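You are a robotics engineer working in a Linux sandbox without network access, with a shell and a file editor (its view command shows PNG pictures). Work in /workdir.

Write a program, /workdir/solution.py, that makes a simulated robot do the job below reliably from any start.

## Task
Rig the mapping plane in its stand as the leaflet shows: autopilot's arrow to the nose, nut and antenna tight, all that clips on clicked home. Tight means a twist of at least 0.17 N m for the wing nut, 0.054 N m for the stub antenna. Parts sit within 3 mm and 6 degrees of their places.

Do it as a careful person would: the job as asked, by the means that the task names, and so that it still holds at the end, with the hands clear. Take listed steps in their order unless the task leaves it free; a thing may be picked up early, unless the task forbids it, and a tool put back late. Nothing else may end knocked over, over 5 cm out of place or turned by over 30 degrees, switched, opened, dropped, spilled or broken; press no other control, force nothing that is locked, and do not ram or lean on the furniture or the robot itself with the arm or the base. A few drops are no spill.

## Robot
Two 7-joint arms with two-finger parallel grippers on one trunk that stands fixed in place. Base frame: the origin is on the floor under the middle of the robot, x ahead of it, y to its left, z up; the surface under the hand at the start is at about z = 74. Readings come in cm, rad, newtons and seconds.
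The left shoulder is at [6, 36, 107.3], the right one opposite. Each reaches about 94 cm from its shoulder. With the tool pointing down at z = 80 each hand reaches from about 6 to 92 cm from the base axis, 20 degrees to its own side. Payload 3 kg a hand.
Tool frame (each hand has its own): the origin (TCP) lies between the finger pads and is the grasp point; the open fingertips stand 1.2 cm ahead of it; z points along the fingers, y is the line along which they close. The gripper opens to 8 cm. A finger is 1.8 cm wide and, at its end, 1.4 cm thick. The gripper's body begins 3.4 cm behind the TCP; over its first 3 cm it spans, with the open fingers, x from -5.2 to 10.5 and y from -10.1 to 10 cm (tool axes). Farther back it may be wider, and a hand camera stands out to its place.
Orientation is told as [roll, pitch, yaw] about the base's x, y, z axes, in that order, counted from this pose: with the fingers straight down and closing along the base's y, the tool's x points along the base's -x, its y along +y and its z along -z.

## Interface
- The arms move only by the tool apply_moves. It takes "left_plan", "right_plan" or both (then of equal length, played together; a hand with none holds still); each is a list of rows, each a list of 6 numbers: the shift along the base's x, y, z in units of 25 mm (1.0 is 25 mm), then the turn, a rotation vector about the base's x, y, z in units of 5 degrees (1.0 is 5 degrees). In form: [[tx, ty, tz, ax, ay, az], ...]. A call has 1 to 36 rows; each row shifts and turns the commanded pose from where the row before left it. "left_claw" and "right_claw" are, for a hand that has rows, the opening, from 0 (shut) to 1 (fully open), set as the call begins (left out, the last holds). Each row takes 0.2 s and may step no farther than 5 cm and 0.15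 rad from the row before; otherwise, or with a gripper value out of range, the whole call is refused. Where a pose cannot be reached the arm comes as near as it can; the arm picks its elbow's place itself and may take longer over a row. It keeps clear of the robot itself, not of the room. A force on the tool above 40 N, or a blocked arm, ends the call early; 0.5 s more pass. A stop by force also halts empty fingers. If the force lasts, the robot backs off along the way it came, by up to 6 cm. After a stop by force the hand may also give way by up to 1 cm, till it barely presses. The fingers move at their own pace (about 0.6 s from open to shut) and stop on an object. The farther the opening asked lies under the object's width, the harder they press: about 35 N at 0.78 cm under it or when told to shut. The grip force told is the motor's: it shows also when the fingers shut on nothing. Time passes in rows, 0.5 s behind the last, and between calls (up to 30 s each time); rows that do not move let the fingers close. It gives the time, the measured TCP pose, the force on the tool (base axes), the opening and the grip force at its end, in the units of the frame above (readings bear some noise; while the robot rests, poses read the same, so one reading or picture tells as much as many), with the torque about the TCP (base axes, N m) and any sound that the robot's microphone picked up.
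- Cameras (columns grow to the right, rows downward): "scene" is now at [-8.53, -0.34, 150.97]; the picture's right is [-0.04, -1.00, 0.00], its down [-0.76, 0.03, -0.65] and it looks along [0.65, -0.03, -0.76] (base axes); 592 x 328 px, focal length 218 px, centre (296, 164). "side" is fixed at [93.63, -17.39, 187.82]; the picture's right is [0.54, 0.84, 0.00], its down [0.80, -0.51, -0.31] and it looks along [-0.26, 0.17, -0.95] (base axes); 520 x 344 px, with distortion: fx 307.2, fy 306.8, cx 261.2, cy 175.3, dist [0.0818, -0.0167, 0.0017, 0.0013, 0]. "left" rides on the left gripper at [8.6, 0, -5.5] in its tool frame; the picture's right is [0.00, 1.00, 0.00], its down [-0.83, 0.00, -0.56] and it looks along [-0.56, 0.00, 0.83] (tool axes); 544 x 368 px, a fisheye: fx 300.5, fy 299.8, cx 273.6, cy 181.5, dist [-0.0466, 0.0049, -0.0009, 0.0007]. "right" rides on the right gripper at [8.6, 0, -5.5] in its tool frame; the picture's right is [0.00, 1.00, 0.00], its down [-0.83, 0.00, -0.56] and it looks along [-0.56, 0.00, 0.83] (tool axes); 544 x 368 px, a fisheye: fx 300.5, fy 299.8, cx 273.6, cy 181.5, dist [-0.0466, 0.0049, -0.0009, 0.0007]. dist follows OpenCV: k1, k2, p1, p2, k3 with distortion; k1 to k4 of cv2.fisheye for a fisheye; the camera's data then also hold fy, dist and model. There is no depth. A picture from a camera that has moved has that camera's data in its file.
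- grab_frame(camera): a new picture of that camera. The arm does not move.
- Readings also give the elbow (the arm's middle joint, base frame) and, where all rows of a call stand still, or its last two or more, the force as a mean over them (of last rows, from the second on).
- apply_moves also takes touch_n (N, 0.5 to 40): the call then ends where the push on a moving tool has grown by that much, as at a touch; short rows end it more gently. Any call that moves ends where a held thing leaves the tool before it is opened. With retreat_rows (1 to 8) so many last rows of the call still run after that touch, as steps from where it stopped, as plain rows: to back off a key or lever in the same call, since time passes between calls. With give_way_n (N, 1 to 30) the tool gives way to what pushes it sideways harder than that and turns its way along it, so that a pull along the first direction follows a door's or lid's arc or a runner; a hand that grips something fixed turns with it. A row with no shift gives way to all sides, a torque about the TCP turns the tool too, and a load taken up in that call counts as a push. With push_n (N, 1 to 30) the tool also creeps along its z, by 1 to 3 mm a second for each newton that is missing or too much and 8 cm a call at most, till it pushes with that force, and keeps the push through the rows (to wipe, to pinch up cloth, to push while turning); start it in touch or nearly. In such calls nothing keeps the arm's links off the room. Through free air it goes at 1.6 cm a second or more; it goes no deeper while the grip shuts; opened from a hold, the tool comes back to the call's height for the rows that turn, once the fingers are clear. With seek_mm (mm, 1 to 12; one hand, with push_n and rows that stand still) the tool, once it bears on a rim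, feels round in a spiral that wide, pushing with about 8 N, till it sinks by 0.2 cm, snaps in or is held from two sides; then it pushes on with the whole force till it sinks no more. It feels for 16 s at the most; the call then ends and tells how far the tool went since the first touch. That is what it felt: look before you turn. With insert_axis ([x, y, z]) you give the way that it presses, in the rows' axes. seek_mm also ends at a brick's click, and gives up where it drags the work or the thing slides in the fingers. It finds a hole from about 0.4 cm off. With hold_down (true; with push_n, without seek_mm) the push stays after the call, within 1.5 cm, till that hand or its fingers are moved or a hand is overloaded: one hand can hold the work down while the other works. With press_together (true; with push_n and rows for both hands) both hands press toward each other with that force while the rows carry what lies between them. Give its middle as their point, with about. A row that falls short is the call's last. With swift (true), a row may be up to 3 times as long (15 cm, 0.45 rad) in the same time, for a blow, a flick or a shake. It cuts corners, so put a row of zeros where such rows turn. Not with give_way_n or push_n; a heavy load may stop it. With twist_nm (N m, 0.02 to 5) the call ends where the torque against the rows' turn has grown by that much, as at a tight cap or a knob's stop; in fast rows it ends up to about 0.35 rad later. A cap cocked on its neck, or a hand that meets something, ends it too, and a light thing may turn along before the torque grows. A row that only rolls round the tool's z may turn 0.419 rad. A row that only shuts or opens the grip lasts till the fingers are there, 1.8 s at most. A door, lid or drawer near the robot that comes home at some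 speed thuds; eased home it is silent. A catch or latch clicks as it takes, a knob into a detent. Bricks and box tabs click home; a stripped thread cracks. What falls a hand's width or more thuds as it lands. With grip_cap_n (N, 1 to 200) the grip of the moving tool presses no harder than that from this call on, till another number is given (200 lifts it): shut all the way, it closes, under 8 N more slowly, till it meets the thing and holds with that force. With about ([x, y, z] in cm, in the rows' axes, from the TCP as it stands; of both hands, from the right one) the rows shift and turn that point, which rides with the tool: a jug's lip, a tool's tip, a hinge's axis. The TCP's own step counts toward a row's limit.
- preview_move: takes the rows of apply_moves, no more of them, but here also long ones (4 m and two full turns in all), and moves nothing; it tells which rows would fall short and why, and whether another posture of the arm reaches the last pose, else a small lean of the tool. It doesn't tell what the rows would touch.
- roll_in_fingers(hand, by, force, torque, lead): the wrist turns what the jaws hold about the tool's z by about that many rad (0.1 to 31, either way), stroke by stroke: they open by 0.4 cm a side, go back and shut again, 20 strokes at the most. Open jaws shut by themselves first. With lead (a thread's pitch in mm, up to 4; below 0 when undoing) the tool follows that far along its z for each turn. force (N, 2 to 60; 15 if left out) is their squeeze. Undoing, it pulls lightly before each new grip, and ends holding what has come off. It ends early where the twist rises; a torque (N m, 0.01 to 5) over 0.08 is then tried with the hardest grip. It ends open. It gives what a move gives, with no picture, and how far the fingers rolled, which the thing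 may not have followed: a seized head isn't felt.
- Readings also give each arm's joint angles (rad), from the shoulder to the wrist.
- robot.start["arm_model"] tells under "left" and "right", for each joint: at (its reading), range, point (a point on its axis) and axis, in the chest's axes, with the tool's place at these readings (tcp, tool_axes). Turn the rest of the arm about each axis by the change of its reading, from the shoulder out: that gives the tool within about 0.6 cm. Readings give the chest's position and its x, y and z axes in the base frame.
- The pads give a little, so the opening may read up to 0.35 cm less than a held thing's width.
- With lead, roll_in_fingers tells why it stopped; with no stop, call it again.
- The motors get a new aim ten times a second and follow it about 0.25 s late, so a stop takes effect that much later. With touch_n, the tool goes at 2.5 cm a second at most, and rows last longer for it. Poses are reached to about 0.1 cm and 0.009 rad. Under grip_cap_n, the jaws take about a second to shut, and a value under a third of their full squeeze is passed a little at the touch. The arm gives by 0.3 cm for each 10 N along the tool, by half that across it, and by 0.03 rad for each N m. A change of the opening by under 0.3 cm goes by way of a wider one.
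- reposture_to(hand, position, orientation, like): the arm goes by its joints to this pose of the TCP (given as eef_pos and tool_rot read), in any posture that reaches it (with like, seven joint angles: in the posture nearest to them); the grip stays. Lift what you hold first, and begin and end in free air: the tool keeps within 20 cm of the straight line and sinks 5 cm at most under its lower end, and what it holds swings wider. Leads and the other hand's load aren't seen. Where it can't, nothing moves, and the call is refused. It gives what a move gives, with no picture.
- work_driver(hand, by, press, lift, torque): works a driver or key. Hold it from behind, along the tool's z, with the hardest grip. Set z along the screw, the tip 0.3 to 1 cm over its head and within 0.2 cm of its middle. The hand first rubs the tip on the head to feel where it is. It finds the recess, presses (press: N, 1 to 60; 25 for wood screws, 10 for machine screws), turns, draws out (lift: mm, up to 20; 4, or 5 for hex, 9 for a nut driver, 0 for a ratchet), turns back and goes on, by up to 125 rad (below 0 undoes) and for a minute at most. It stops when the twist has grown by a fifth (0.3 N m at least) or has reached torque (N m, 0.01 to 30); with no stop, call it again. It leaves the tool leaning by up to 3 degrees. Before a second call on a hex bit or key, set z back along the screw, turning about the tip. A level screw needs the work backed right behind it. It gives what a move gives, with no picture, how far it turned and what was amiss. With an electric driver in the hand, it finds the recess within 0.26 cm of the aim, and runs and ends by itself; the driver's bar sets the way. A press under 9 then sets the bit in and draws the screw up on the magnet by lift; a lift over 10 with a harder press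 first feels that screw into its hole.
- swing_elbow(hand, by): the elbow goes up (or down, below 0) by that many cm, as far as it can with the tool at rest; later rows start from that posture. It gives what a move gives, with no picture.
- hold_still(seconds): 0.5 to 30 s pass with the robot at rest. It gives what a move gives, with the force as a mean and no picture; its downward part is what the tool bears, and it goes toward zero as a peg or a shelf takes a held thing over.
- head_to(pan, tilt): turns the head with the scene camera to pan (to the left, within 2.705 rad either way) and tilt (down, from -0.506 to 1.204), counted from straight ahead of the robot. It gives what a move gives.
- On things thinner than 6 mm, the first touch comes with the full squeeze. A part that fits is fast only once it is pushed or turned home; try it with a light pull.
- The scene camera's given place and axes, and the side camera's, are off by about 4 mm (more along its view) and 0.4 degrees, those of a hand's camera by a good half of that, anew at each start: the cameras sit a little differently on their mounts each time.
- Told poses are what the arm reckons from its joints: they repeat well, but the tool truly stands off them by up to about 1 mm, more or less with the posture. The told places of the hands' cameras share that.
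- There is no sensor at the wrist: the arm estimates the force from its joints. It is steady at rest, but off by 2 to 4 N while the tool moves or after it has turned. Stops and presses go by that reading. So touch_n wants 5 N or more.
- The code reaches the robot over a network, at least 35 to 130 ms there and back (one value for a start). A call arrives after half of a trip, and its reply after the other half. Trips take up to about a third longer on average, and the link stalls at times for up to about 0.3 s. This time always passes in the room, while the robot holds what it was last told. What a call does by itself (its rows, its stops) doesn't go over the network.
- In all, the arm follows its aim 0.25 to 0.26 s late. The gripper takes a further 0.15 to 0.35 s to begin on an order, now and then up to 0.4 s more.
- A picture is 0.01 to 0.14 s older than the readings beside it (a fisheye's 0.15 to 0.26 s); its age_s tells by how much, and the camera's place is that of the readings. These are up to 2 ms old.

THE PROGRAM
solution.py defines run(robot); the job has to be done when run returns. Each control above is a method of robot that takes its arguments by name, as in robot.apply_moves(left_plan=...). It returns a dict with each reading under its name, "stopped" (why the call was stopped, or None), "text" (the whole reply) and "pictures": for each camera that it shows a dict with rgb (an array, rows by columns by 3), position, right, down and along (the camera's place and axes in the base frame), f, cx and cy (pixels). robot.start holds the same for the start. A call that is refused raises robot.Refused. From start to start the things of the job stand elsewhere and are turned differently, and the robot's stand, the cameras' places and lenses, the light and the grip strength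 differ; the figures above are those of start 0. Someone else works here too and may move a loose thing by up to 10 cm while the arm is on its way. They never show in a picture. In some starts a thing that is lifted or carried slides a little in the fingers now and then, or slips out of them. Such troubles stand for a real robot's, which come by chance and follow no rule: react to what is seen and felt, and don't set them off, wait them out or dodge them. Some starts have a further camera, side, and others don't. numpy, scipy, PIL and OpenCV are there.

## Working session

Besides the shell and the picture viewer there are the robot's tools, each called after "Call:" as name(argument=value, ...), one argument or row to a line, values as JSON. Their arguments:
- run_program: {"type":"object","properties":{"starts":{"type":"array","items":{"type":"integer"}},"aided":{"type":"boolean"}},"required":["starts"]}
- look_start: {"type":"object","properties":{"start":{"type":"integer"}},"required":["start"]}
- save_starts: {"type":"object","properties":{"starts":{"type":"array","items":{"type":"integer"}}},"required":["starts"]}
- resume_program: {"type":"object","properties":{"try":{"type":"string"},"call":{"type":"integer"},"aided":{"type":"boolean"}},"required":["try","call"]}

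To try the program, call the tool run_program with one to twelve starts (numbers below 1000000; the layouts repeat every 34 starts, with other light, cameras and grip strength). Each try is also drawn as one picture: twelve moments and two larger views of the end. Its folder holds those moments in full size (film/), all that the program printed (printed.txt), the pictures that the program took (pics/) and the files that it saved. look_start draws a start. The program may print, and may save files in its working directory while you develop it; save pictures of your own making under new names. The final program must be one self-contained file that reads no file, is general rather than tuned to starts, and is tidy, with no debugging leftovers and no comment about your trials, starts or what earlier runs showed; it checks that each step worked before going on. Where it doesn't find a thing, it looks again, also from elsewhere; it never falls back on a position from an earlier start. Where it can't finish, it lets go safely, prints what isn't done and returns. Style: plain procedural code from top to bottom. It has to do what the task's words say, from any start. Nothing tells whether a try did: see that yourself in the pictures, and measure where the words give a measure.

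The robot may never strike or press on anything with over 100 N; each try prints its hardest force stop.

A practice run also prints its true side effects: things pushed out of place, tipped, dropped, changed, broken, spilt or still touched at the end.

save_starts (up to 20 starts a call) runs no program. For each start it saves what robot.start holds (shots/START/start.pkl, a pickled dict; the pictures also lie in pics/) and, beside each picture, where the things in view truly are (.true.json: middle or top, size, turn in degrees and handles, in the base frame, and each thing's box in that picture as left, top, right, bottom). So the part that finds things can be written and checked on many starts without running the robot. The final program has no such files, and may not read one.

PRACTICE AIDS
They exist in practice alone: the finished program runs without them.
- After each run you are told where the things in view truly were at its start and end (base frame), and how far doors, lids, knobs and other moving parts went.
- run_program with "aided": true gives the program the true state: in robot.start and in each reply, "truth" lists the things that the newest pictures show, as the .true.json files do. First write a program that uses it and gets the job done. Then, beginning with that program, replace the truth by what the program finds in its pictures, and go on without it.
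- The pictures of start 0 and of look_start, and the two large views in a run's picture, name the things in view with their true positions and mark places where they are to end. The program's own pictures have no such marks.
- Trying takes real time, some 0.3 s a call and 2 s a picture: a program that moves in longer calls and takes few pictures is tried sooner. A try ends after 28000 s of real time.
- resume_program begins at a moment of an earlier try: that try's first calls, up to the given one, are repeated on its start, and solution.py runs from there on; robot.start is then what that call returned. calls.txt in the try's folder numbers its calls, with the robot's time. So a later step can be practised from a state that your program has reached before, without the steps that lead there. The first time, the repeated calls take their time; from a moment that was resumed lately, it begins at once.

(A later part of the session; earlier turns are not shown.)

```bash
cd /workdir && cat src/50_arms.py; cat src/70_job.py src/75_look.py
```

```text
# ---------------------------------------------------------------- the arms

HANDS = ("left", "right")
SIDE = {"left": 1, "right": -1}
DOWN = np.diag([-1.0, 1.0, -1.0, 1.0])
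WIDEST = 8.0

# All that is known at the moment: the last readings, what each hand was last told, and the things.
job = Record(robot=None, now={}, arms={}, aim={}, opening={}, mount={}, table=74.0, top=None, things=[],
             hand="left", load=None, heard="")


class Trouble(Exception):
    """A step did not work."""


def call(control, **arguments):
    reply = getattr(job.robot, control)(**arguments)
    job.now.update(reply)
    job.heard += "".join(line for line in reply["text"].splitlines() if line.startswith("heard"))
    return reply


def tool_pose(hand):
    pose = shift(*job.now[hand + "_eef_pos"])
    pose[:3, :3] = Rotation.from_euler("xyz", job.now[hand + "_tool_rot"]).as_matrix()
    return pose @ DOWN


def arm_poses(hand, joints):
    """For rows of joint angles: the tool's poses, and a point on each joint's axis with that axis."""
    arm = job.arms[hand]
    poses = np.tile(arm.chest, (len(joints), 1, 1))
    points, axes = np.zeros((2, len(joints), 7, 3))
    for k, (point, axis) in enumerate(zip(arm.points, arm.axes)):
        points[:, k], axes[:, k] = poses[:, :3] @ np.r_[point, 1], poses[:, :3, :3] @ axis
        cross = np.cross(np.eye(3), axis)
        angle = (joints[:, k] - arm.at[k])[:, None, None]
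        swing = np.sin(angle) * cross + (1 - np.cos(angle)) * (cross @ cross)
        poses[:, :3] += poses[:, :3, :3] @ swing @ np.c_[np.eye(3), -point]
    return poses @ arm.tool, points, axes


def solve_arm(hand, tools):
    """Joint angles with the elbow up for each tool pose, and how strained they are (inf: out of reach)."""
    arm, side = job.arms[hand], SIDE[hand]
    tools = np.asarray(tools)
    outward = tools[:, :2, 3] - carry(arm.chest, arm.points[0])[:2]
    bearing = np.arctan2(outward[:, 1], outward[:, 0])
    yaw = np.arctan2(-tools[:, 0, 1] - tools[:, 1, 0], tools[:, 1, 1] - tools[:, 0, 0])
    low, high = arm.ranges[:, 0] + 0.1, arm.ranges[:, 1] - 0.1
    low[3], low[5] = 0.68, 0.15
    middle = (low[6] + high[6]) / 2
    joints = np.tile([0, 0.5, 0, 1.7, 0, 0.95, 0], (len(tools), 1))
    joints[:, 0], joints[:, 6] = -side * bearing, middle + wrapped(side * (yaw - bearing) - middle)
    ease = np.array([1, 1, 0.05, 1, 1, 1, 1])
    for _ in range(14):
        poses, points, axes = arm_poses(hand, joints)
        miss = np.hstack([(tools - poses)[:, :3, 3] / 30,
                          np.cross(poses[:, :3, :3], tools[:, :3, :3], axis=1).sum(2) / 2])
        slopes = np.concatenate([np.cross(axes, poses[:, None, :3, 3] - points) / 30, axes], 2) * ease[:, None]
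        step = slopes @ np.linalg.solve(slopes.transpose(0, 2, 1) @ slopes + 0.002 * np.eye(6), miss[..., None])
        joints = np.clip(joints + np.clip(ease * step[..., 0], -0.4, 0.4), low, high)
    slack = np.minimum(joints - low, high - joints)
    strain = (np.maximum(1 - slack / 0.4, 0) ** 2).sum(1) + 0.3 * joints[:, 4] ** 2
    return joints, np.where(length(miss) < 0.002, strain, np.inf)


def joints_now(hand):
    return np.array(job.now[hand + "_joint angles"], float)


def rows_through(start, goals, pace):
    """Rows of apply_moves that lead through the poses in steps of so many cm."""
    rows = []
    for goal in goals:
        way, twist = goal[:3, 3] - start[:3, 3], turn_between(start, goal)
        count = int(max(length(way) / pace, length(twist) / 0.145)) + 1
        rows += [(np.r_[way / 2.5, twist / (5 * DEG)] / count).tolist()] * count
        start = goal
    return rows


def move(hand, goals, pace=4.5, rest=0, opening=None, **options):
    """Lead the tool through the poses, then rest for so many rows. Gives why it was stopped, or None."""
    start = job.aim[hand]
    rows = rows_through(start, goals, pace) + [[0.0] * 6] * rest
    if opening is not None:
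        job.opening[hand] = float(np.clip(opening, 0, WIDEST))
        options[hand + "_claw"] = job.opening[hand] / WIDEST
    job.aim[hand] = goals[-1] if len(goals) else start
    for first in range(0, len(rows), 36):
        stopped = call("apply_moves", **{hand + "_plan": rows[first:first + 36]}, **options)["stopped"]
        options.pop(hand + "_claw", None)
        if stopped:
            job.aim[hand] = tool_pose(hand)
            if "row's line" in stopped and len(goals) == 1:
                way = goals[0][:3, 3] - start[:3, 3]
                part = (tool_pose(hand)[:3, 3] - start[:3, 3]) @ way / (way @ way + 1e-9)
                job.aim[hand] = nudged(start, part * np.r_[way, turn_between(start, goals[0])], start[:3, 3])
            return stopped
    if "push_n" in options or length(tool_pose(hand)[:3, 3] - job.aim[hand][:3, 3]) > 1.0:
        job.aim[hand] = tool_pose(hand)
    return None


def glide(hand, goals, **options):
    """A move that nothing should stop."""
    stopped = move(hand, goals, **options)
    if stopped:
        raise Trouble(stopped)


def move_both(goals, opening):
    plans = {hand + "_plan": rows_through(job.aim[hand], [goals[hand]], 4.5) for hand in HANDS}
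    count = max(map(len, plans.values())) + 1
    plans = {name: rows + [[0.0] * 6] * (count - len(rows)) for name, rows in plans.items()}
    stopped = call("apply_moves", **plans, left_claw=opening / WIDEST, right_claw=opening / WIDEST)["stopped"]
    for hand in HANDS:
        short = stopped or length(tool_pose(hand)[:3, 3] - goals[hand][:3, 3]) > 1.0
        job.aim[hand], job.opening[hand] = tool_pose(hand) if short else goals[hand], opening


def reposture(hand, tool, joints):
    """Bring the arm back to its usual posture, in free air."""
    angles = Rotation.from_matrix((tool @ DOWN)[:3, :3]).as_euler("xyz")
    try:
        stopped = call("reposture_to", hand=hand, position=tool[:3, 3].tolist(), orientation=angles.tolist(),
                       like=joints.tolist())["stopped"]
    except job.robot.Refused:
        return
    job.aim[hand] = tool_pose(hand) if stopped else tool


def take_view(hand):
    picture = job.robot.grab_frame(camera=hand)["pictures"][hand]
    tool, told = tool_pose(hand), shift(*picture["position"])
    told[:3, :3] = np.transpose([picture[axis] for axis in ("right", "down", "along")])
    opening = job.now[hand + "_gripper_width"]
    image = np.ascontiguousarray(picture["rgb"], np.uint8)
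    view = Record(hand=hand, image=image, table=table_colour(image), tool=tool, told=told,
                  load=[(job.load.part.kind, tool @ job.load.held)] if job.load else [],
                  pose=tool @ job.mount[hand] if hand in job.mount else told,
                  lens=[float(picture[name]) for name in ("f", "fy", "cx", "cy")] + list(map(float, picture["dist"])),
                  fingers=finger_poses(job.opening[hand] if abs(job.opening[hand] - opening) < 0.12 else opening))
    job.last_view = view
    return view


# ---------------------------------------------------------------- getting about

def yaw_and_tilt(tool):
    yaw = np.arctan2(-tool[0, 1] - tool[1, 0], tool[1, 1] - tool[0, 0])
    return yaw, turn_between(turn(z=yaw) @ DOWN, tool)


def route(hand, goal):
    """Tool poses from above where the hand is to above the goal, clear of all things."""
    start, maps = job.aim[hand], height_maps(poses_of())
    (yaw, tilt), (end_yaw, end_tilt) = yaw_and_tilt(start), yaw_and_tilt(goal)
    change = solve_arm(hand, [goal])[0][0] - joints_now(hand)
    swing = SIDE[hand] * (change[6] - change[0])
    swing += wrapped(end_yaw - yaw - swing)
    points = np.vstack([BODY_POINTS[::3], finger_points(0)[::5], finger_points(WIDEST)[::5]])
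    if job.load:
        model = MODELS[job.load.part.kind]
        points = np.vstack([points, carry(job.load.held, model.skin[model.skin_picks])])
    for farthest, height in itertools.product((100, 72, 62, 50), (14, 18, 23, 29)):
        corners = np.array([start[:3, 3], start[:3, 3], goal[:3, 3], goal[:3, 3]])
        corners[:, 2] = np.maximum(corners[:, 2], job.table + height)
        corners[1:3, 0] = np.minimum(corners[1:3, 0], farthest)
        marks = np.cumsum(np.r_[0, length(np.diff(corners, axis=0))] / 4.4
                          + [0, 1e-6, 1e-6, 1e-6])
        marks[2:] += max(np.hypot(swing, length(end_tilt - tilt)) / 0.14 - (marks[2] - marks[1]), 0)
        path = []
        for mark in np.linspace(0, marks[-1], 2 * int(marks[-1]) + 3):
            part = np.interp(mark, marks, [0, 0, 1, 1])
            path.append(shift(*(np.interp(mark, marks, axis) for axis in corners.T))
                        @ turn(*tilt + part * (end_tilt - tilt)) @ turn(z=yaw + part * swing) @ DOWN)
        joints, strain = solve_arm(hand, path)
        if (margins_kept(placed(path, points) - UP, maps[3:]).all() and arm_is_clear(hand, path, joints, maps).all()
                and np.isfinite(strain[2:-2]).all()):
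            break
    return path[::2]


def travel(hand, goal, opening=None):
    """Rise, cross over and come down to the goal."""
    path = route(hand, goal)
    glide(hand, [path[0], *path, path[-1], goal], opening=opening)
    joints = solve_arm(hand, [goal])[0][0]
    if np.abs(joints - joints_now(hand)).max() > 0.45 or length(tool_pose(hand)[:3, 3] - goal[:3, 3]) > 0.5:
        note("joints off", joints_now(hand) - joints)  # DEV
        reposture(hand, goal, joints)


def parking(hand):
    return shift(37, SIDE[hand] * 50, job.table + 38) @ turn(z=-SIDE[hand] * 70 * DEG) @ DOWN


def park(hand):
    if length(job.aim[hand][:3, 3] - parking(hand)[:3, 3]) > 1:
        travel(hand, parking(hand))


def work_with(hand):
    """Only one hand at a time is over the work."""
    park(HANDS[hand == "left"])
    job.hand = hand


# ---------------------------------------------------------------- looking

KIT = (("leaflet", 1), ("green wing", 1), ("red wing", 1), ("rest", 2), ("hatch", 1), ("tailplane", 1), ("pod", 2),
       ("clamp", 1), ("battery", 1), ("camera", 1), ("autopilot", 1), ("fin", 1), ("winglet", 2), ("antenna", 1),
       ("gps", 1), ("nut", 1), ("servo", 2))


def new_thing(kind, pose):
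    step = next((number for number, step in enumerate(STEPS) if step.kind == kind), None)
    return Record(kind=kind, pose=pose, step=step, seated=step is None, last_seen=None, moves=0)


def lose(thing):
    if thing.pose is not None:
        thing.last_seen, thing.pose = middle_of(thing), None


def sweep(stations):
    """Pictures from both hands, side by side high over the table."""
    views = []
    for x, y, pitch, opening in stations:
        move_both({hand: shift(x, y + SIDE[hand] * 26, job.table + 32) @ turn(y=pitch * DEG) @ DOWN for hand in HANDS},
                  opening)
        views += [take_view(hand) for hand in HANDS]
    return views


def survey():
    """Find out how the cameras sit on the hands, and where the table and all things on it are."""
    views = sweep([(53, 0, 24, 8), (53, 21, 24, 6), (72, 18, 8, 4), (75, 0, 8, 8), (72, -18, 8, 7), (53, -21, 24, 3)])
    for hand in HANDS:
        own = [view for view in views if view.hand == hand]
        told = np.mean([inverse(view.tool) @ view.told for view in own], 0)
        told[:3, :3] = Rotation.from_matrix(told[:3, :3]).as_matrix()
        job.mount[hand] = fit_mount(own, told)
        for view in own:
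            view.pose = view.tool @ job.mount[hand]
    volume = paint_volume(views, MAP_CORNER, MAP_CORNER + np.multiply(MAP_SIZE, MAP_CELL), job.table)
    job.top = cv2.resize(volume.top, MAP_SIZE[::-1], interpolation=cv2.INTER_NEAREST) > 0
    for pose in find(views, volume, "fuselage", 1, []):
        job.things = [new_thing("fuselage", pose), new_thing("stand", pose)]
        strike_out(volume, "stand", pose)
    for kind, count in KIT:
        poses = find(views, volume, kind, count, poses_of())
        job.things += [new_thing(kind, pose) for pose in poses + [None] * (count - len(poses))]
    for number in {thing.step for thing in loose_parts()}:
        part_for(number)
    note("survey", {k: v[:3] for k, v in DEBUG.items() if len(v) > dict(KIT).get(k, 1) or not v})  # DEV


def look_around(place, radius):
    """Pictures of a place from several sides."""
    views = []
    for offset in ring(0, 0, 27, radius, 3):
        eye = np.r_[place[:2], job.table] + offset
        tools = np.array([shift(*eye) @ turn(z=yaw * DEG) @ turn(y=pitch * DEG) @ DOWN @ shift(*-job.mount["left"][:3, 3])
                          @ shift(back) for yaw in range(-90, 91, 30) for pitch in (-15, 0, 15, 30) for back in (0, 8, 16)])
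        cameras = tools @ job.mount["left"]
        rays = place - cameras[:, :3, 3]
        askance = np.arccos((rays * (cameras[:, :3, 2] - 0.15 * cameras[:, :3, 1])).sum(1) / length(rays) / 1.02)
        maps = height_maps(poses_of())
        costs = np.array([stance_costs(hand, tools, WIDEST, maps)[0] + 6 * askance ** 2 + 1.5 * (hand != job.hand)
                          + 0.2 * length(cameras[:, :3, 3] - eye) + 0.2 * length(tools[:, :3, 0] - job.aim[hand][:3, 0])
                          for hand in HANDS])
        hand, k = np.unravel_index(costs.argmin(), costs.shape)
        if costs.min() < np.inf:
            work_with(HANDS[hand])
            travel(job.hand, tools[k], WIDEST)
            views.append(take_view(job.hand))
    return views


def find_missing(views, low, high):
    """Look in these pictures for all things whose place is not known."""
    volume = paint_volume(views, low, high, job.table)
    for kind, pose in poses_of():
        strike_out(volume, kind, pose)
    for thing in job.things:
        if thing.pose is None:
            thing.pose = next(iter(find(views, volume, thing.kind, 1, poses_of())), None)
            note("looked for", thing.kind, DEBUG[thing.kind], thing.pose is not None and thing.pose[:3, 3])  # DEV


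def search(thing):
    """Look for a thing around where it was last."""
    place, thing.last_seen = thing.last_seen, None
    find_missing(look_around(place, 9.0), place[:2] - 30, place[:2] + 30)


def uncover(part):
    """Look all over the table for a part, and then under the wings."""
    for place in itertools.product((45, 75), (45, 15, -15, -45), [job.table]):
        if part.pose is None and not part.moves:
            find_missing(look_around(np.array(place), 12.0), np.subtract(place[:2], 30), np.add(place[:2], 30))
    part.moves += 1
    if part.pose is None:
        wing = next((thing for thing in loose_parts() if thing.kind.endswith("wing") and not thing.moves), None)
        if not wing:
            raise Trouble(f"the {part.kind} is nowhere to be seen")
        move_aside(wing)


def refit(thing, views, reaches):
    """Fit a thing anew to close pictures; tells whether the last of them shows it."""
    others = near_to(poses_of(thing), thing.kind, thing.pose)
    if thing.kind == "fuselage":
        spread = [0.15, 0.15, 0.06, 0.001, 0.001, 0.002]
    elif thing.kind.endswith("wing") or lean(thing.pose) > 3 * DEG:
        spread = [0.3, 0.3, 0.3, 0.05, 0.05, 0.05]
    else:
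        spread = [0.3, 0.3, 0.06, 0.004, 0.004, 0.05]
    pose = fit_pose(views, thing.kind, thing.pose, spread, others, reaches)
    score = agreement(views if thing.seated else views[-1:], thing.kind, pose, others)
    note("refit", thing.kind, pose[:3, 3] - thing.pose[:3, 3], turn_between(thing.pose, pose) / DEG, score)  # DEV
    if score > 0.35:
        thing.pose = pose
    return score > 0.35


def refit_load(views):
    """See whether the held part has slid in the fingers."""
    kind, held = job.load.part.kind, job.load.held
    own = [changed(view, tool=SAME, pose=job.mount[view.hand], load=[]) for view in views[-1:]]
    starts = [nudged(held, np.array([0, 0, down, 0, tilt, 0]), 0.35 * UP) for down, tilt in
              ((0, 0), (0.5, 0), (0.2, 0.2), (0.2, -0.2))]
    fits = [fit_pose(own, kind, start, [0.2, 0.05, 0.4, 0.02, 0.15, 0.02], (), (14, 8, 4, 3)) for start in starts]
    scores = [agreement(own, kind, fit) for fit in fits]
    scores[0] += 0.05
    pose = fit_pose(own, kind, fits[np.argmax(scores)], [0.03, 0.05, 0.2, 0.005, 0.04, 0.005], (), (4, 3), expected=held)
    corners = MODELS[kind].corners
    slid = length(carry(pose, corners) - carry(held, corners)).mean()
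    m = MODELS[kind].middle  # DEV
    note("in hand", kind, "wide", carry(fits[np.argmax(scores)], m) - carry(held, m), "tight",  # DEV
         carry(pose, m) - carry(held, m), turn_between(held, pose) / DEG, max(scores), "SLID" * int(slid > 0.13))  # DEV
    if slid > 0.13 and max(scores) > 0.3:
        job.load.held = pose
        views[-1].load = [(kind, views[-1].tool @ pose)]
```

```bash
cd /workdir && cat src/60_plan.py
```

```text
# ---------------------------------------------------------------- room for the hand

MAP_CELL, MAP_STEP = 0.15, 0.11
MAP_CORNER, MAP_SIZE = np.array([10.0, -84.0]), (760, 1120)
MARGINS = (0.15, 0.5, 1.0, 1.7)


def shell(solids, spacing):
    """Points on the faces of convex solids."""
    points = np.vstack([cover(corners[face], spacing) for corners in solids for face in ConvexHull(corners).simplices])
    points = np.vstack([*solids, points])
    return points[thinned(points, spacing)].astype(np.float32)


FINGER_POINTS = shell([corners for _, corners in SHAPES["finger"][0]] + [box(span(0.88), (0, 1.4), (0, 1.2))], 0.3)
BODY_POINTS = shell([np.vstack([box(span(2.1), span(10.1), [-3.4]), box(span(3.1), span(10.4), (-6.5, -11.0))]),
                     box((-5.2, -2.5), span(1.7), (-7.7, -3.9)),
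                     carry(shift(9.15, 0, -6.25) @ turn(y=-0.6), box(span(1.1), span(1.2), span(1.0))),
                     mirrored([(2.5, 0.6, -8.0), (2.5, 0.6, -9.0), (8.6, 0.6, -6.1), (8.6, 0.6, -7.0)])], 0.7)
KEY_POINTS = BODY_POINTS[BODY_POINTS[:, 2] > -7.8][spread_out(BODY_POINTS[BODY_POINTS[:, 2] > -7.8], 90)]
WRIST_POINTS = shell([post(0, 0, [(5.5, -11.0), (5.5, -28.0)], 10)], 2.0)
BALL_POINTS = shell([post(0, 0, [(2.5, -6.0), (5.5, -3.5), (6.5, 0), (5.5, 3.5)], 8)], 2.2)


def map_cells(points):
    cells = ((points[..., :2] - MAP_CORNER) / MAP_CELL + 0.5).astype(np.int32)
    return np.clip(cells[..., 0], 0, MAP_SIZE[0] - 1), np.clip(cells[..., 1], 0, MAP_SIZE[1] - 1)


def height_maps(things):
    """How high the things stand over the table, grown by each of the margins."""
    return drawn_maps(tuple((kind, tuple(pose.ravel())) for kind, pose in things))


@functools.lru_cache(8)
def drawn_maps(things):
    heights = np.zeros(MAP_SIZE, np.uint8)
    for kind, pose in things:
        points = carry(np.reshape(pose, (4, 4)), MODELS[kind].skin)
        steps = np.clip(np.round((points[:, 2] - job.table) / MAP_STEP), 1, 238).astype(np.uint8)
        np.maximum.at(heights, map_cells(points), steps)
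    left, top, columns, rows = cv2.boundingRect(heights)
    used = np.s_[max(top - 12, 0):top + rows + 12, max(left - 12, 0):left + columns + 12]
    maps = np.zeros((len(MARGINS), *MAP_SIZE), np.uint8)
    for k, margin in enumerate(MARGINS):
        size = 2 * round(margin / MAP_CELL) + 1
        grown = cv2.dilate(heights[used], cv2.getStructuringElement(cv2.MORPH_ELLIPSE, (size, size)))
        maps[k][used] = grown + (grown > 0) * np.uint8(0.7 * margin / MAP_STEP)
    return maps


def margins_kept(points, maps):
    """For rows of points, how many of the maps all of a row lie above."""
    cells, steps = map_cells(points), (points[..., 2] - job.table) / MAP_STEP
    return sum((steps >= heights[cells]).all(-1).astype(int) for heights in maps)


def placed(poses, points):
    """The points carried by each of the poses."""
    poses = np.asarray(poses, np.float32)
    return np.asarray(points, np.float32) @ poses[:, :3, :3].transpose(0, 2, 1) + poses[:, None, :3, 3]


def finger_points(opening):
    return np.vstack([carry(finger, FINGER_POINTS) for finger in finger_poses(min(opening, WIDEST))])


def arm_is_clear(hand, tools, joints, maps):
    _, points, _ = arm_poses(hand, joints)
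    wrist, forearm = points[:, 4], points[:, 3] - points[:, 4]
    balls = [(wrist + part * forearm)[:, None] + BALL_POINTS for part in (0, 0.2)]
    return margins_kept(np.concatenate(balls + [placed(tools, WRIST_POINTS)], 1), maps[3:]) > 0


def slant(tools):
    return np.arccos(np.clip(-tools[..., 2, 2], -1, 1))


def still_open(costs):
    """The indices of the finite costs, in batches."""
    indices = np.flatnonzero(costs < np.inf)
    return [indices[first:first + 200] for first in range(0, len(indices), 200)]


def stance_costs(hand, tools, width, maps):
    """How awkward each tool pose is around a thing so wide (inf: no reach or no room), and the joints."""
    tools, fingers = np.asarray(tools), finger_points(width + 0.5)
    joints, across = np.zeros((len(tools), 7)), np.maximum(-SIDE[hand] * tools[:, 1, 3], 0)
    costs = np.where((across > 28) | (slant(tools) > 70 * DEG), np.inf, 0.015 * across)
    for points, lowest, grown, prices in ((KEY_POINTS, 0.3, maps[1:2], [0]), (fingers, 0.03, maps[:3], [1.2, 0.3, 0]),
                                          (BODY_POINTS, 0.3, maps[1:], [1.0, 0.3, 0])):
        for some in still_open(costs):
            there = placed(tools[some], points)
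            costs[some] += np.take([np.inf, *prices],
                                   margins_kept(there, grown) * (there[..., 2].min(1) > job.table + lowest))
    for some in still_open(costs):
        joints[some], strain = solve_arm(hand, tools[some])
        costs[some] += np.where(arm_is_clear(hand, tools[some], joints[some], maps), strain, np.inf)
    return costs, joints


# ---------------------------------------------------------------- grips and seats

SEATING, MOVING, RIGHTING, ASKEW = "seating", "moving", "righting", "askew"


def grip(width, floor, x=0.0, y=0.0, angles=(90,), rise=0, cost=0.0, uses=(SEATING, MOVING, RIGHTING)):
    """Where a part may be held: the fingers close along one of the angles and reach down to the floor."""
    ways = [(turn(z=angle * DEG) @ turn(y=rise * DEG))[:3, 0] * sign for angle in angles for sign in (1, -1)]
    return Record(width=width, floor=floor, point=np.array([x, y, floor + 0.85]), ways=ways, cost=cost, uses=uses)


def askew_grips(long, wide, top, xs=(0,), most=90, rises=(0, 10, -10, 20, -20)):
    """For tight corners: the jaws catch the top of a block at any angle, and turn it as they close."""
    grips = []
    for x, angle, rise, bite in itertools.product(xs, range(90 - most, 91 + most, 10), rises, (1.1, 0.6)):
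        along, across = np.abs([np.cos(angle * DEG), np.sin(angle * DEG)]) + 1e-6
        width = min(long * along + wide * across, (wide + 2.4 * along) / across, (long + 2.4 * across) / along)
        slope = np.sin(abs(rise) * DEG)
        off = abs(angle - 90) if most < 90 else min(angle % 90, -angle % 90)
        if width < 7.4 and (not x or abs(angle - 90) < 60):
            grips.append(grip(width + 1.7 * slope, max(top - bite - slope * width / 2, 0.15), x, 0, [angle], rise,
                              0.04 * off + 0.08 * abs(rise) + 2 * (1.1 - bite), [ASKEW]))
    return grips


def box_grips(long, wide, top, floor, xs=(0,)):
    return ([grip(wide, floor, uses=(SEATING, MOVING)), grip(long, floor, angles=[0], cost=0.2, uses=[MOVING]),
             grip(wide, 0.6 * top - 0.85, uses=[RIGHTING]), grip(long, 0.6 * top - 0.85, angles=[0], uses=[RIGHTING])]
            + askew_grips(long, wide, top, xs))


WINGS = (("green wing", 1), ("red wing", -1))
ROUND = range(0, 180, 15)
GRIPS = {
    "battery": box_grips(5.2, 3.2, 3.3, 2.1, (0, 1.5, -1.5)),
    "camera": box_grips(3.0, 3.6, 3.3, 2.1),
    "autopilot": box_grips(2.8, 3.0, 3.2, 2.5),
    "hatch": [grip(5.6, floor, x, cost=0.06 * x * x + floor - 0.7, uses=(MOVING, RIGHTING, SEATING)[:3 - (abs(x) > 3)])
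              for x in (0, 2.5, -2.5, 5, -5) for floor in (0.7, 1.5)] + [grip(2.3, 0.3, x, rise=90, uses=[RIGHTING])
                                                                         for x in span(2.5)],
    "gps": [grip(3.2, 0.25, angles=ROUND)],
    **{wing: [grip(2.3, 1.4, -0.6, way * 9.2), grip(1.9, 1.3, -0.6, way * 16.5, cost=1.0)] for wing, way in WINGS},
    "clamp": [grip(5.4, 0.17), grip(7.6, 0.17, angles=[0], cost=2.5, uses=[MOVING])]
    + [grip(5.4, 0.17, x, cost=0.6, uses=[MOVING]) for x in span(2)],
    "nut": [grip(2.5, 0.3, angles=ROUND), grip(2.5, 0.85, angles=ROUND, cost=1.0, uses=[MOVING])],
    "servo": box_grips(2.3, 1.2, 2.3, 1.1),
    "pod": [grip(2.4, 1.32, -0.4)] + askew_grips(9.0, 2.4, 2.4, (0.3, -2.4), 40)
    + [grip(2.4, 1.32, x, rise=rise, cost=0.3 + 0.03 * abs(rise), uses=[MOVING])
       for x in (0.3, -2.4) for rise in (0, 12, -12, 21, -21)],
    "winglet": [grip(0.5, 2.2, 0.5), grip(0.5, 3.6, 1.2, cost=0.6), grip(0.5, 4.5, 1.6, cost=1.2, uses=[MOVING]),
                grip(4.2, 0.38, 0.1, angles=[0], uses=[RIGHTING])] + askew_grips(3.0, 0.5, 5.0, [1.5], 50),
    "tailplane": [grip(5.0, 0.15, angles=[0])],
    "fin": [grip(0.6, 4.6, 0.7), grip(0.6, 6.2, 1.3, cost=0.6), grip(0.6, 7.2, 1.6, cost=1.2, uses=[MOVING]),
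            grip(4.8, 0.5, angles=[0], uses=[RIGHTING])] + askew_grips(3.2, 0.6, 7.5, [1.4], 50),
    "antenna": [grip(1.1, 4.1, angles=ROUND, uses=(SEATING, MOVING)),
                grip(1.2, 2.2, angles=ROUND, uses=(MOVING, RIGHTING))],
}
TILTS = np.array([turn(y=angle * DEG) for angle in (0, 8, -8, 16, -16, 24, -24, 30, -30, 36, -36, 41, -41, 46, -46,
                                                    54, -54)])
PAD_CORNERS = box(span(0.88), [0], (-0.5, 1.2))

# Where a fingertip may bear on a part to slide it over the table.
SLIDE_POINTS = {"hatch": box((2, -2, 5, -5), (0, 1.8, -1.8), [2.3]), "clamp": box((0, 2.8, -2.8), (0, 1.8, -1.8), [0.8]),
                "tailplane": np.vstack([box((0, 1.5, -1.5), [0], [0.8]), box([0.8], (3, -3, 6, -6), [0.8])]),
                "gps": [(0, 0, 1.4)], "nut": [(0, 0, 1.5)]}


def seat(kind, base, x, y, z, depth, turns=(0,)):
    """A step of the leaflet: the part's place on its base, how deep it goes in, and the turns that look alike."""
    return Record(kind=kind, base=base, place=shift(x, y, z), depth=depth, turns=[turn(z=a * DEG) for a in turns])


EITHER_WAY, ANY_WAY = (0, 180), range(0, 360, 15)
STEPS = [seat("battery", "fuselage", -15.6, 0, 4.35, 1.8, EITHER_WAY),
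         seat("camera", "fuselage", -10.9, 0, 4.35, 1.8, EITHER_WAY),
         seat("autopilot", "fuselage", -7.35, 0, 4.35, 1.8),
         seat("hatch", "fuselage", -12.0, 0, 6.17, 2.4, EITHER_WAY),
         seat("gps", "hatch", 0, 0, 2.37, 0.9, ANY_WAY),
         *[seat(wing, "fuselage", 0, 0, 8.58, 2.0) for wing, _ in WINGS],
         seat("clamp", "fuselage", 0, 0, 9.78, 1.85, EITHER_WAY),
         seat("nut", "fuselage", 0, 0, 10.58, 1.05, ANY_WAY),
         *[seat("servo", wing, -0.6, way * 16.49, 1.38, 0.8, EITHER_WAY) for wing, way in WINGS],
         *[seat("pod", wing, -0.6, way * 9.2, 1.36, 0.8) for wing, way in WINGS],
         *[seat("winglet", wing, -0.6, way * 26.58, 1.4, 0.8) for wing, way in WINGS],
         seat("tailplane", "fuselage", 16.02, 0, 7.95, 2.0),
         seat("fin", "fuselage", 16.02, 0, 8.75, 1.2),
         seat("antenna", "fuselage", 7.8, 0, 8.7, 0.9, ANY_WAY)]
TWIST = {"nut": 0.17, "antenna": 0.054}
CLIPS = ("hatch", "gps", "pod", "winglet", "fin")


def grip_poses(hold, pose):
    """The tool poses that take a thing at this pose by one of its grips."""
    tools = np.zeros((0, 4, 4))
    for closing in hold.ways @ pose[:3, :3].T:
        if abs(closing[2]) < 0.38:
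            along = (closing * closing[2] - UP) / np.sqrt(1 - closing[2] ** 2)
            upright = shift(*carry(pose, hold.point))
            upright[:3, :3] = np.transpose([np.cross(closing, along), closing, along])
            tools = np.vstack([tools, upright @ TILTS @ shift(z=-0.35)])
    if lean(pose) < 35 * DEG:
        tools[:, :3, 3] += np.outer(hold.floor - placed(inverse(pose) @ tools, PAD_CORNERS)[..., 2].min(1), pose[:3, 2])
    lowest = placed(tools, PAD_CORNERS)[..., 2].min(1) - np.abs(tools[:, 2, 1]) * (hold.width / 2 + 1.7)
    tools[:, 2, 3] += np.maximum(job.table + 0.1 - lowest, 0)
    return tools[(lowest > job.table - 0.15) | (ASKEW not in hold.uses)]


def is_covered(kind, pose, others):
    """Whether a wing or the tailplane reaches over the thing."""
    points = carry(pose, MODELS[kind].skin[MODELS[kind].skin_picks])
    return any(hidden_by(MODELS[other], place, points, points[0] + 1e4 * UP, 0.2).any()
               for other, place in others if other.endswith(("wing", "tailplane"))
               and carry(place, MODELS[other].middle)[2] > points[:, 2].mean() + 0.5)


def pick_options(kind, pose, others, use, count):
    """For each hand and grip, the best tool poses that take the thing, with their costs and joints."""
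    if is_covered(kind, pose, others):
        return []
    maps, options = height_maps(others), []
    with_itself = height_maps([(kind, pose)])[1:2]
    for hold in (hold for hold in GRIPS[kind] if use in hold.uses):
        tools = grip_poses(hold, pose)
        if use == SEATING:
            tools = tools[-tools[:, :3, 2] @ pose[:3, 2] > np.cos((2 if kind in TWIST else 31) * DEG)]
        for hand in HANDS:
            costs, joints = stance_costs(hand, tools, hold.width, maps)
            costs += hold.cost + 1.5 * slant(tools) + 0.15 * (hand != job.hand)
            best = np.argsort(costs)[:np.isfinite(costs).sum()]
            best = best[margins_kept(placed(tools[best], BODY_POINTS), with_itself) > 0][:count]
            if len(best):
                options.append(Record(hand=hand, hold=hold, tools=tools[best], costs=costs[best], joints=joints[best]))
    return sorted(options, key=lambda option: option.costs[0])


def moving_use(pose):
    return MOVING if lean(pose) < 35 * DEG else RIGHTING


def pick_cost(kind, pose, others):
    return min((option.costs[0] for option in pick_options(kind, pose, others, moving_use(pose), 1)), default=np.inf)


def carry_plans(pose, options, goals, others, strict=0.5):
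    """Ways to take a thing from its pose to one of the goals, the best first.

    goals are pairs of a pose and its cost; strict weighs the tool's slant there.
    """
    maps, plans = height_maps(others), []
    for option in options if goals else ():
        ends = (np.array([goal for goal, _ in goals]) @ inverse(pose) @ option.tools[:, None]).reshape(-1, 4, 4)
        costs, joints = stance_costs(option.hand, ends, option.hold.width, maps)
        swing = np.abs(joints - np.repeat(option.joints, len(goals), 0)).max(1)
        costs += (option.costs[:, None] + [cost for _, cost in goals]).ravel() + strict * slant(ends) ** 2 + 0.1 * swing
        plans += [Record(hand=option.hand, hold=option.hold, tool=inverse(pose) @ option.tools[k // len(goals)],
                         goal=goals[k % len(goals)][0], cost=costs[k]) for k in np.flatnonzero(costs < np.inf)]
    return sorted(plans, key=lambda plan: plan.cost)


# ---------------------------------------------------------------- planning ahead

def poses_of(*left_out):
    return [(thing.kind, thing.pose) for thing in job.things
            if thing.pose is not None and not any(thing is other for other in left_out)]


def thing_called(kind):
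    return next(thing for thing in job.things if thing.kind == kind)


def loose_parts():
    return [thing for thing in job.things if thing.kind in GRIPS and not thing.seated and thing.pose is not None]


def middle_of(thing):
    return carry(thing.pose, MODELS[thing.kind].middle)


def seat_pose(step):
    base = thing_called(step.base)
    if base.seated:
        return base.pose @ step.place
    return seat_pose(next(other for other in STEPS if other.kind == step.base)) @ step.place


def seat_plans(part, pose, others):
    """Ways to take the part straight to its seat. Far out, the tailplane is led onto its pins at a slant."""
    step = STEPS[part.step]
    goals = [(seat_pose(step) @ alike, 0) for alike in step.turns]
    if step.kind == "tailplane":
        goals += [(raised(goals[0][0], 0.05 * angle) @ turn(y=-angle * DEG), 0.5 * angle) for angle in (4, 7, 10)]
    return carry_plans(pose, pick_options(part.kind, pose, others, SEATING, 16), goals, others, 6.0)


def rigged_up_to(number):
    """The things that stay, with the plane as it is before this step."""
    return ([(kind, pose) for kind, pose in poses_of() if kind not in GRIPS]
            + [(step.kind, seat_pose(step)) for step in STEPS[:number]])


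def would_be_shut_in(part, number):
    """Whether this step would leave a loose part hard to get at."""
    step = STEPS[number]
    if number < 3 or not near_to([(step.kind, seat_pose(step))], part.kind, part.pose, 14.0):
        return False
    after = pick_cost(part.kind, part.pose, rigged_up_to(number + 1))
    return after > 2.2 and after >= pick_cost(part.kind, part.pose, rigged_up_to(number)) + 0.8


def room_around(others):
    """For each map cell, how far it is to the nearest thing or to the table's edge."""
    free = job.top & (height_maps(others)[0] == 0)
    return cv2.distanceTransform(free.astype(np.uint8), cv2.DIST_L2, 3) * MAP_CELL


def free_places(part, stance, count):
    """Poses with their costs for the part, standing that way up, on bare table and clear of the finished plane."""
    model, target = MODELS[part.kind], carry(seat_pose(STEPS[part.step]), MODELS[part.kind].middle)
    rigged = rigged_up_to(len(STEPS))
    room = room_around(rigged + poses_of(part))
    headroom = room_around([(kind, pose) for kind, pose in rigged if kind != "rest"])
    spots = np.array(list(itertools.product(range(36, 82, 2), range(-56, 57, 2), [job.table])))
    worth = (0.4 * np.minimum(room[map_cells(spots)] - model.radius, 5) + 0.2 * np.minimum(headroom[map_cells(spots)], 12)
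             - 0.02 * (length(spots - middle_of(part)) + length(spots - target)))
    centred, places = shift(*-carry(stance, model.middle)[:2]) @ stance, []
    for _ in range(count):
        spot, value = spots[worth.argmax()], worth.max()
        worth[length(spots - spot) < 9] = -np.inf
        for angle in np.arange(0, 360, 30) * DEG:
            goal = shift(*spot) @ turn(z=angle) @ centred
            spare = room[map_cells(carry(goal, model.skin[model.skin_picks]))].min()
            if spare > 1.0:
                places.append((goal, 0.3 * max(3 - spare, 0) - value))
    return places


def righting_plans(part, pose, others):
    """Ways to give a fallen part a quarter turn: taken with the hand tilted one way, set down tilted the other."""
    options = pick_options(part.kind, pose, others, RIGHTING, 40)
    options = [changed(option, tools=option.tools[level], costs=option.costs[level], joints=option.joints[level])
               for option in options for level in [np.abs(option.tools[:, 2, 1]) < 0.15] if level.any()]
    on_its_flank = part.kind == "hatch" and abs(pose[2, 1]) > 0.7
    if on_its_flank or lean(pose) > 130 * DEG:
        downs = [down for down in SIDES if down in FALLEN.get(part.kind, ()) and abs(pose[2, :3] @ down) < 0.7]
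    else:
        downs = [-UP]
    goals = []
    for down in downs if options else ():
        for goal, cost in free_places(part, resting(part.kind, SAME, down), 3):
            for short in (0, 7 * DEG, 13 * DEG):
                leaning = resting(part.kind, goal, np.cos(short) * np.array(down) - np.sin(short) * pose[2, :3])
                goals.append((raised(leaning, job.table), cost + 12 * short))
    return carry_plans(pose, options, goals, others)


def best_onward(part, plans):
    """Of ways to set a part down, the best one from whose end it can go on toward its seat in its turn."""
    later = rigged_up_to(part.step) + [(other.kind, other.pose) for other in loose_parts() if other.step > part.step]
    plans = list({id(plan.goal): plan for plan in plans[::-1]}.values())
    plans.sort(key=lambda plan: plan.cost)
    totals = []
    for plan in plans[:60]:
        pose = raised(at_rest(part.kind, plan.goal), job.table)
        upright = lean(pose) < 35 * DEG
        onward = seat_plans(part, pose, later) if upright else righting_plans(part, pose, poses_of(part))
        totals.append(plan.cost + (onward[0].cost if onward else np.inf))
        if np.isfinite(totals).sum() >= (8 if upright else 3):
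            break
    return plans[np.argmin(totals)] if plans else None


def righting_plan(part, others):
    return best_onward(part, righting_plans(part, part.pose, others)) if lean(part.pose) > 35 * DEG else None


def aside_plan(part, others, use=None):
    """The best way to set a part down, the same way up, on bare table."""
    options = pick_options(part.kind, part.pose, others, use or moving_use(part.pose), 4)[:4]
    goals = free_places(part, at_rest(part.kind, part.pose), 9) if options else []
    return best_onward(part, carry_plans(part.pose, options, goals, others))


def askew_plan(part, others):
    return aside_plan(part, others, ASKEW)


def slide_plan(part, others):
    """A way to slide a flat part, under a fingertip, to where it can be gripped."""
    if part.kind not in SLIDE_POINTS or lean(part.pose) > 10 * DEG:
        return None
    maps, room = height_maps(others), room_around([(kind, pose) for kind, pose in others if pose[2, 3] < job.table + 3])
    turns = np.vstack([turn(z=yaw * DEG) @ DOWN @ TILTS[:11] @ turn(x=rise * DEG)
                       for yaw in range(0, 360, 10) for rise in (0, 12, -12, 22, -22)])
    tips = placed(turns, box(span(0.61), span(1.43), [1.2]))
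    bearing = tips[..., 2:] < tips[..., 2:].min(1, keepdims=True) + 0.01
    turns[:, :3, 3] = -(tips * bearing).sum(1) / bearing.sum(1)
    points = np.repeat(carry(part.pose, SLIDE_POINTS[part.kind]), len(turns), 0)
    tools = np.tile(turns, (len(SLIDE_POINTS[part.kind]), 1, 1))
    tools[:, :3, 3] += points
    first = np.array([stance_costs(hand, tools, 0, maps)[0] + 3 * slant(tools) for hand in HANDS])
    outline, ways = carry(part.pose, MODELS[part.kind].skin[MODELS[part.kind].skin_picks]), []
    for way in np.vstack([ring(0, 0, 0, distance, 16) for distance in (3.0, 6.0, 9.0)]) if first.min() < np.inf else ():
        spare = [room[map_cells(outline + part_way * way)].min() for part_way in np.linspace(0, 1, 10)]
        if min(spare) >= min(spare[0], 0.5) and spare[-1] > 0.5:
            ways.append((pick_cost(part.kind, shift(*way) @ part.pose, others) + 0.1 * length(way), way))
    plans = []
    for cost, way in sorted((pair for pair in ways if pair[0] < np.inf), key=lambda pair: pair[0])[:12]:
        ahead, astray, _ = ((points - middle_of(part)) @ turn(z=np.arctan2(way[1], way[0]))[:3, :3]).T
        costs = cost + first + np.abs(astray) + 0.5 * np.maximum(-ahead, 0)
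        for hand, row in zip(HANDS, costs):
            best = np.argsort(row)[:min(300, np.isfinite(row).sum())]
            totals = row[best] + np.mean([stance_costs(hand, shift(*part_way * way) @ tools[best], 0, maps)[0]
                                          for part_way in np.linspace(0.2, 1, 5)], 0)
            plans += [Record(hand=hand, tool=inverse(part.pose) @ tools[k], way=way, cost=total)
                      for k, total in zip(best, totals) if total < np.inf]
    return min(plans, key=lambda plan: plan.cost, default=None)


def clearing_plan(part, waiting=()):
    """The next move toward having a part upright and easy to get at: the part to move, and how."""
    waiting = (*waiting, part)
    near = [other for other in loose_parts() if not any(other is one for one in waiting)
            and near_to([(other.kind, other.pose)], part.kind, part.pose, 11.0)]
    near.sort(key=lambda other: length(carry(other.pose, MODELS[other.kind].skin) - middle_of(part)).min())
    for planner in (righting_plan, aside_plan, slide_plan, askew_plan):
        plan = planner(part, poses_of(part))
        if plan:
            return part, plan
        if planner is not righting_plan and near and len(waiting) < 4 and planner(part, poses_of(part, *near)):
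            hindrance = next(other for count, other in enumerate(near, 1)
                             if count == len(near) or planner(part, poses_of(part, *near[:count])))
            move = clearing_plan(hindrance, waiting)
            if move:
                return move
    return None
```

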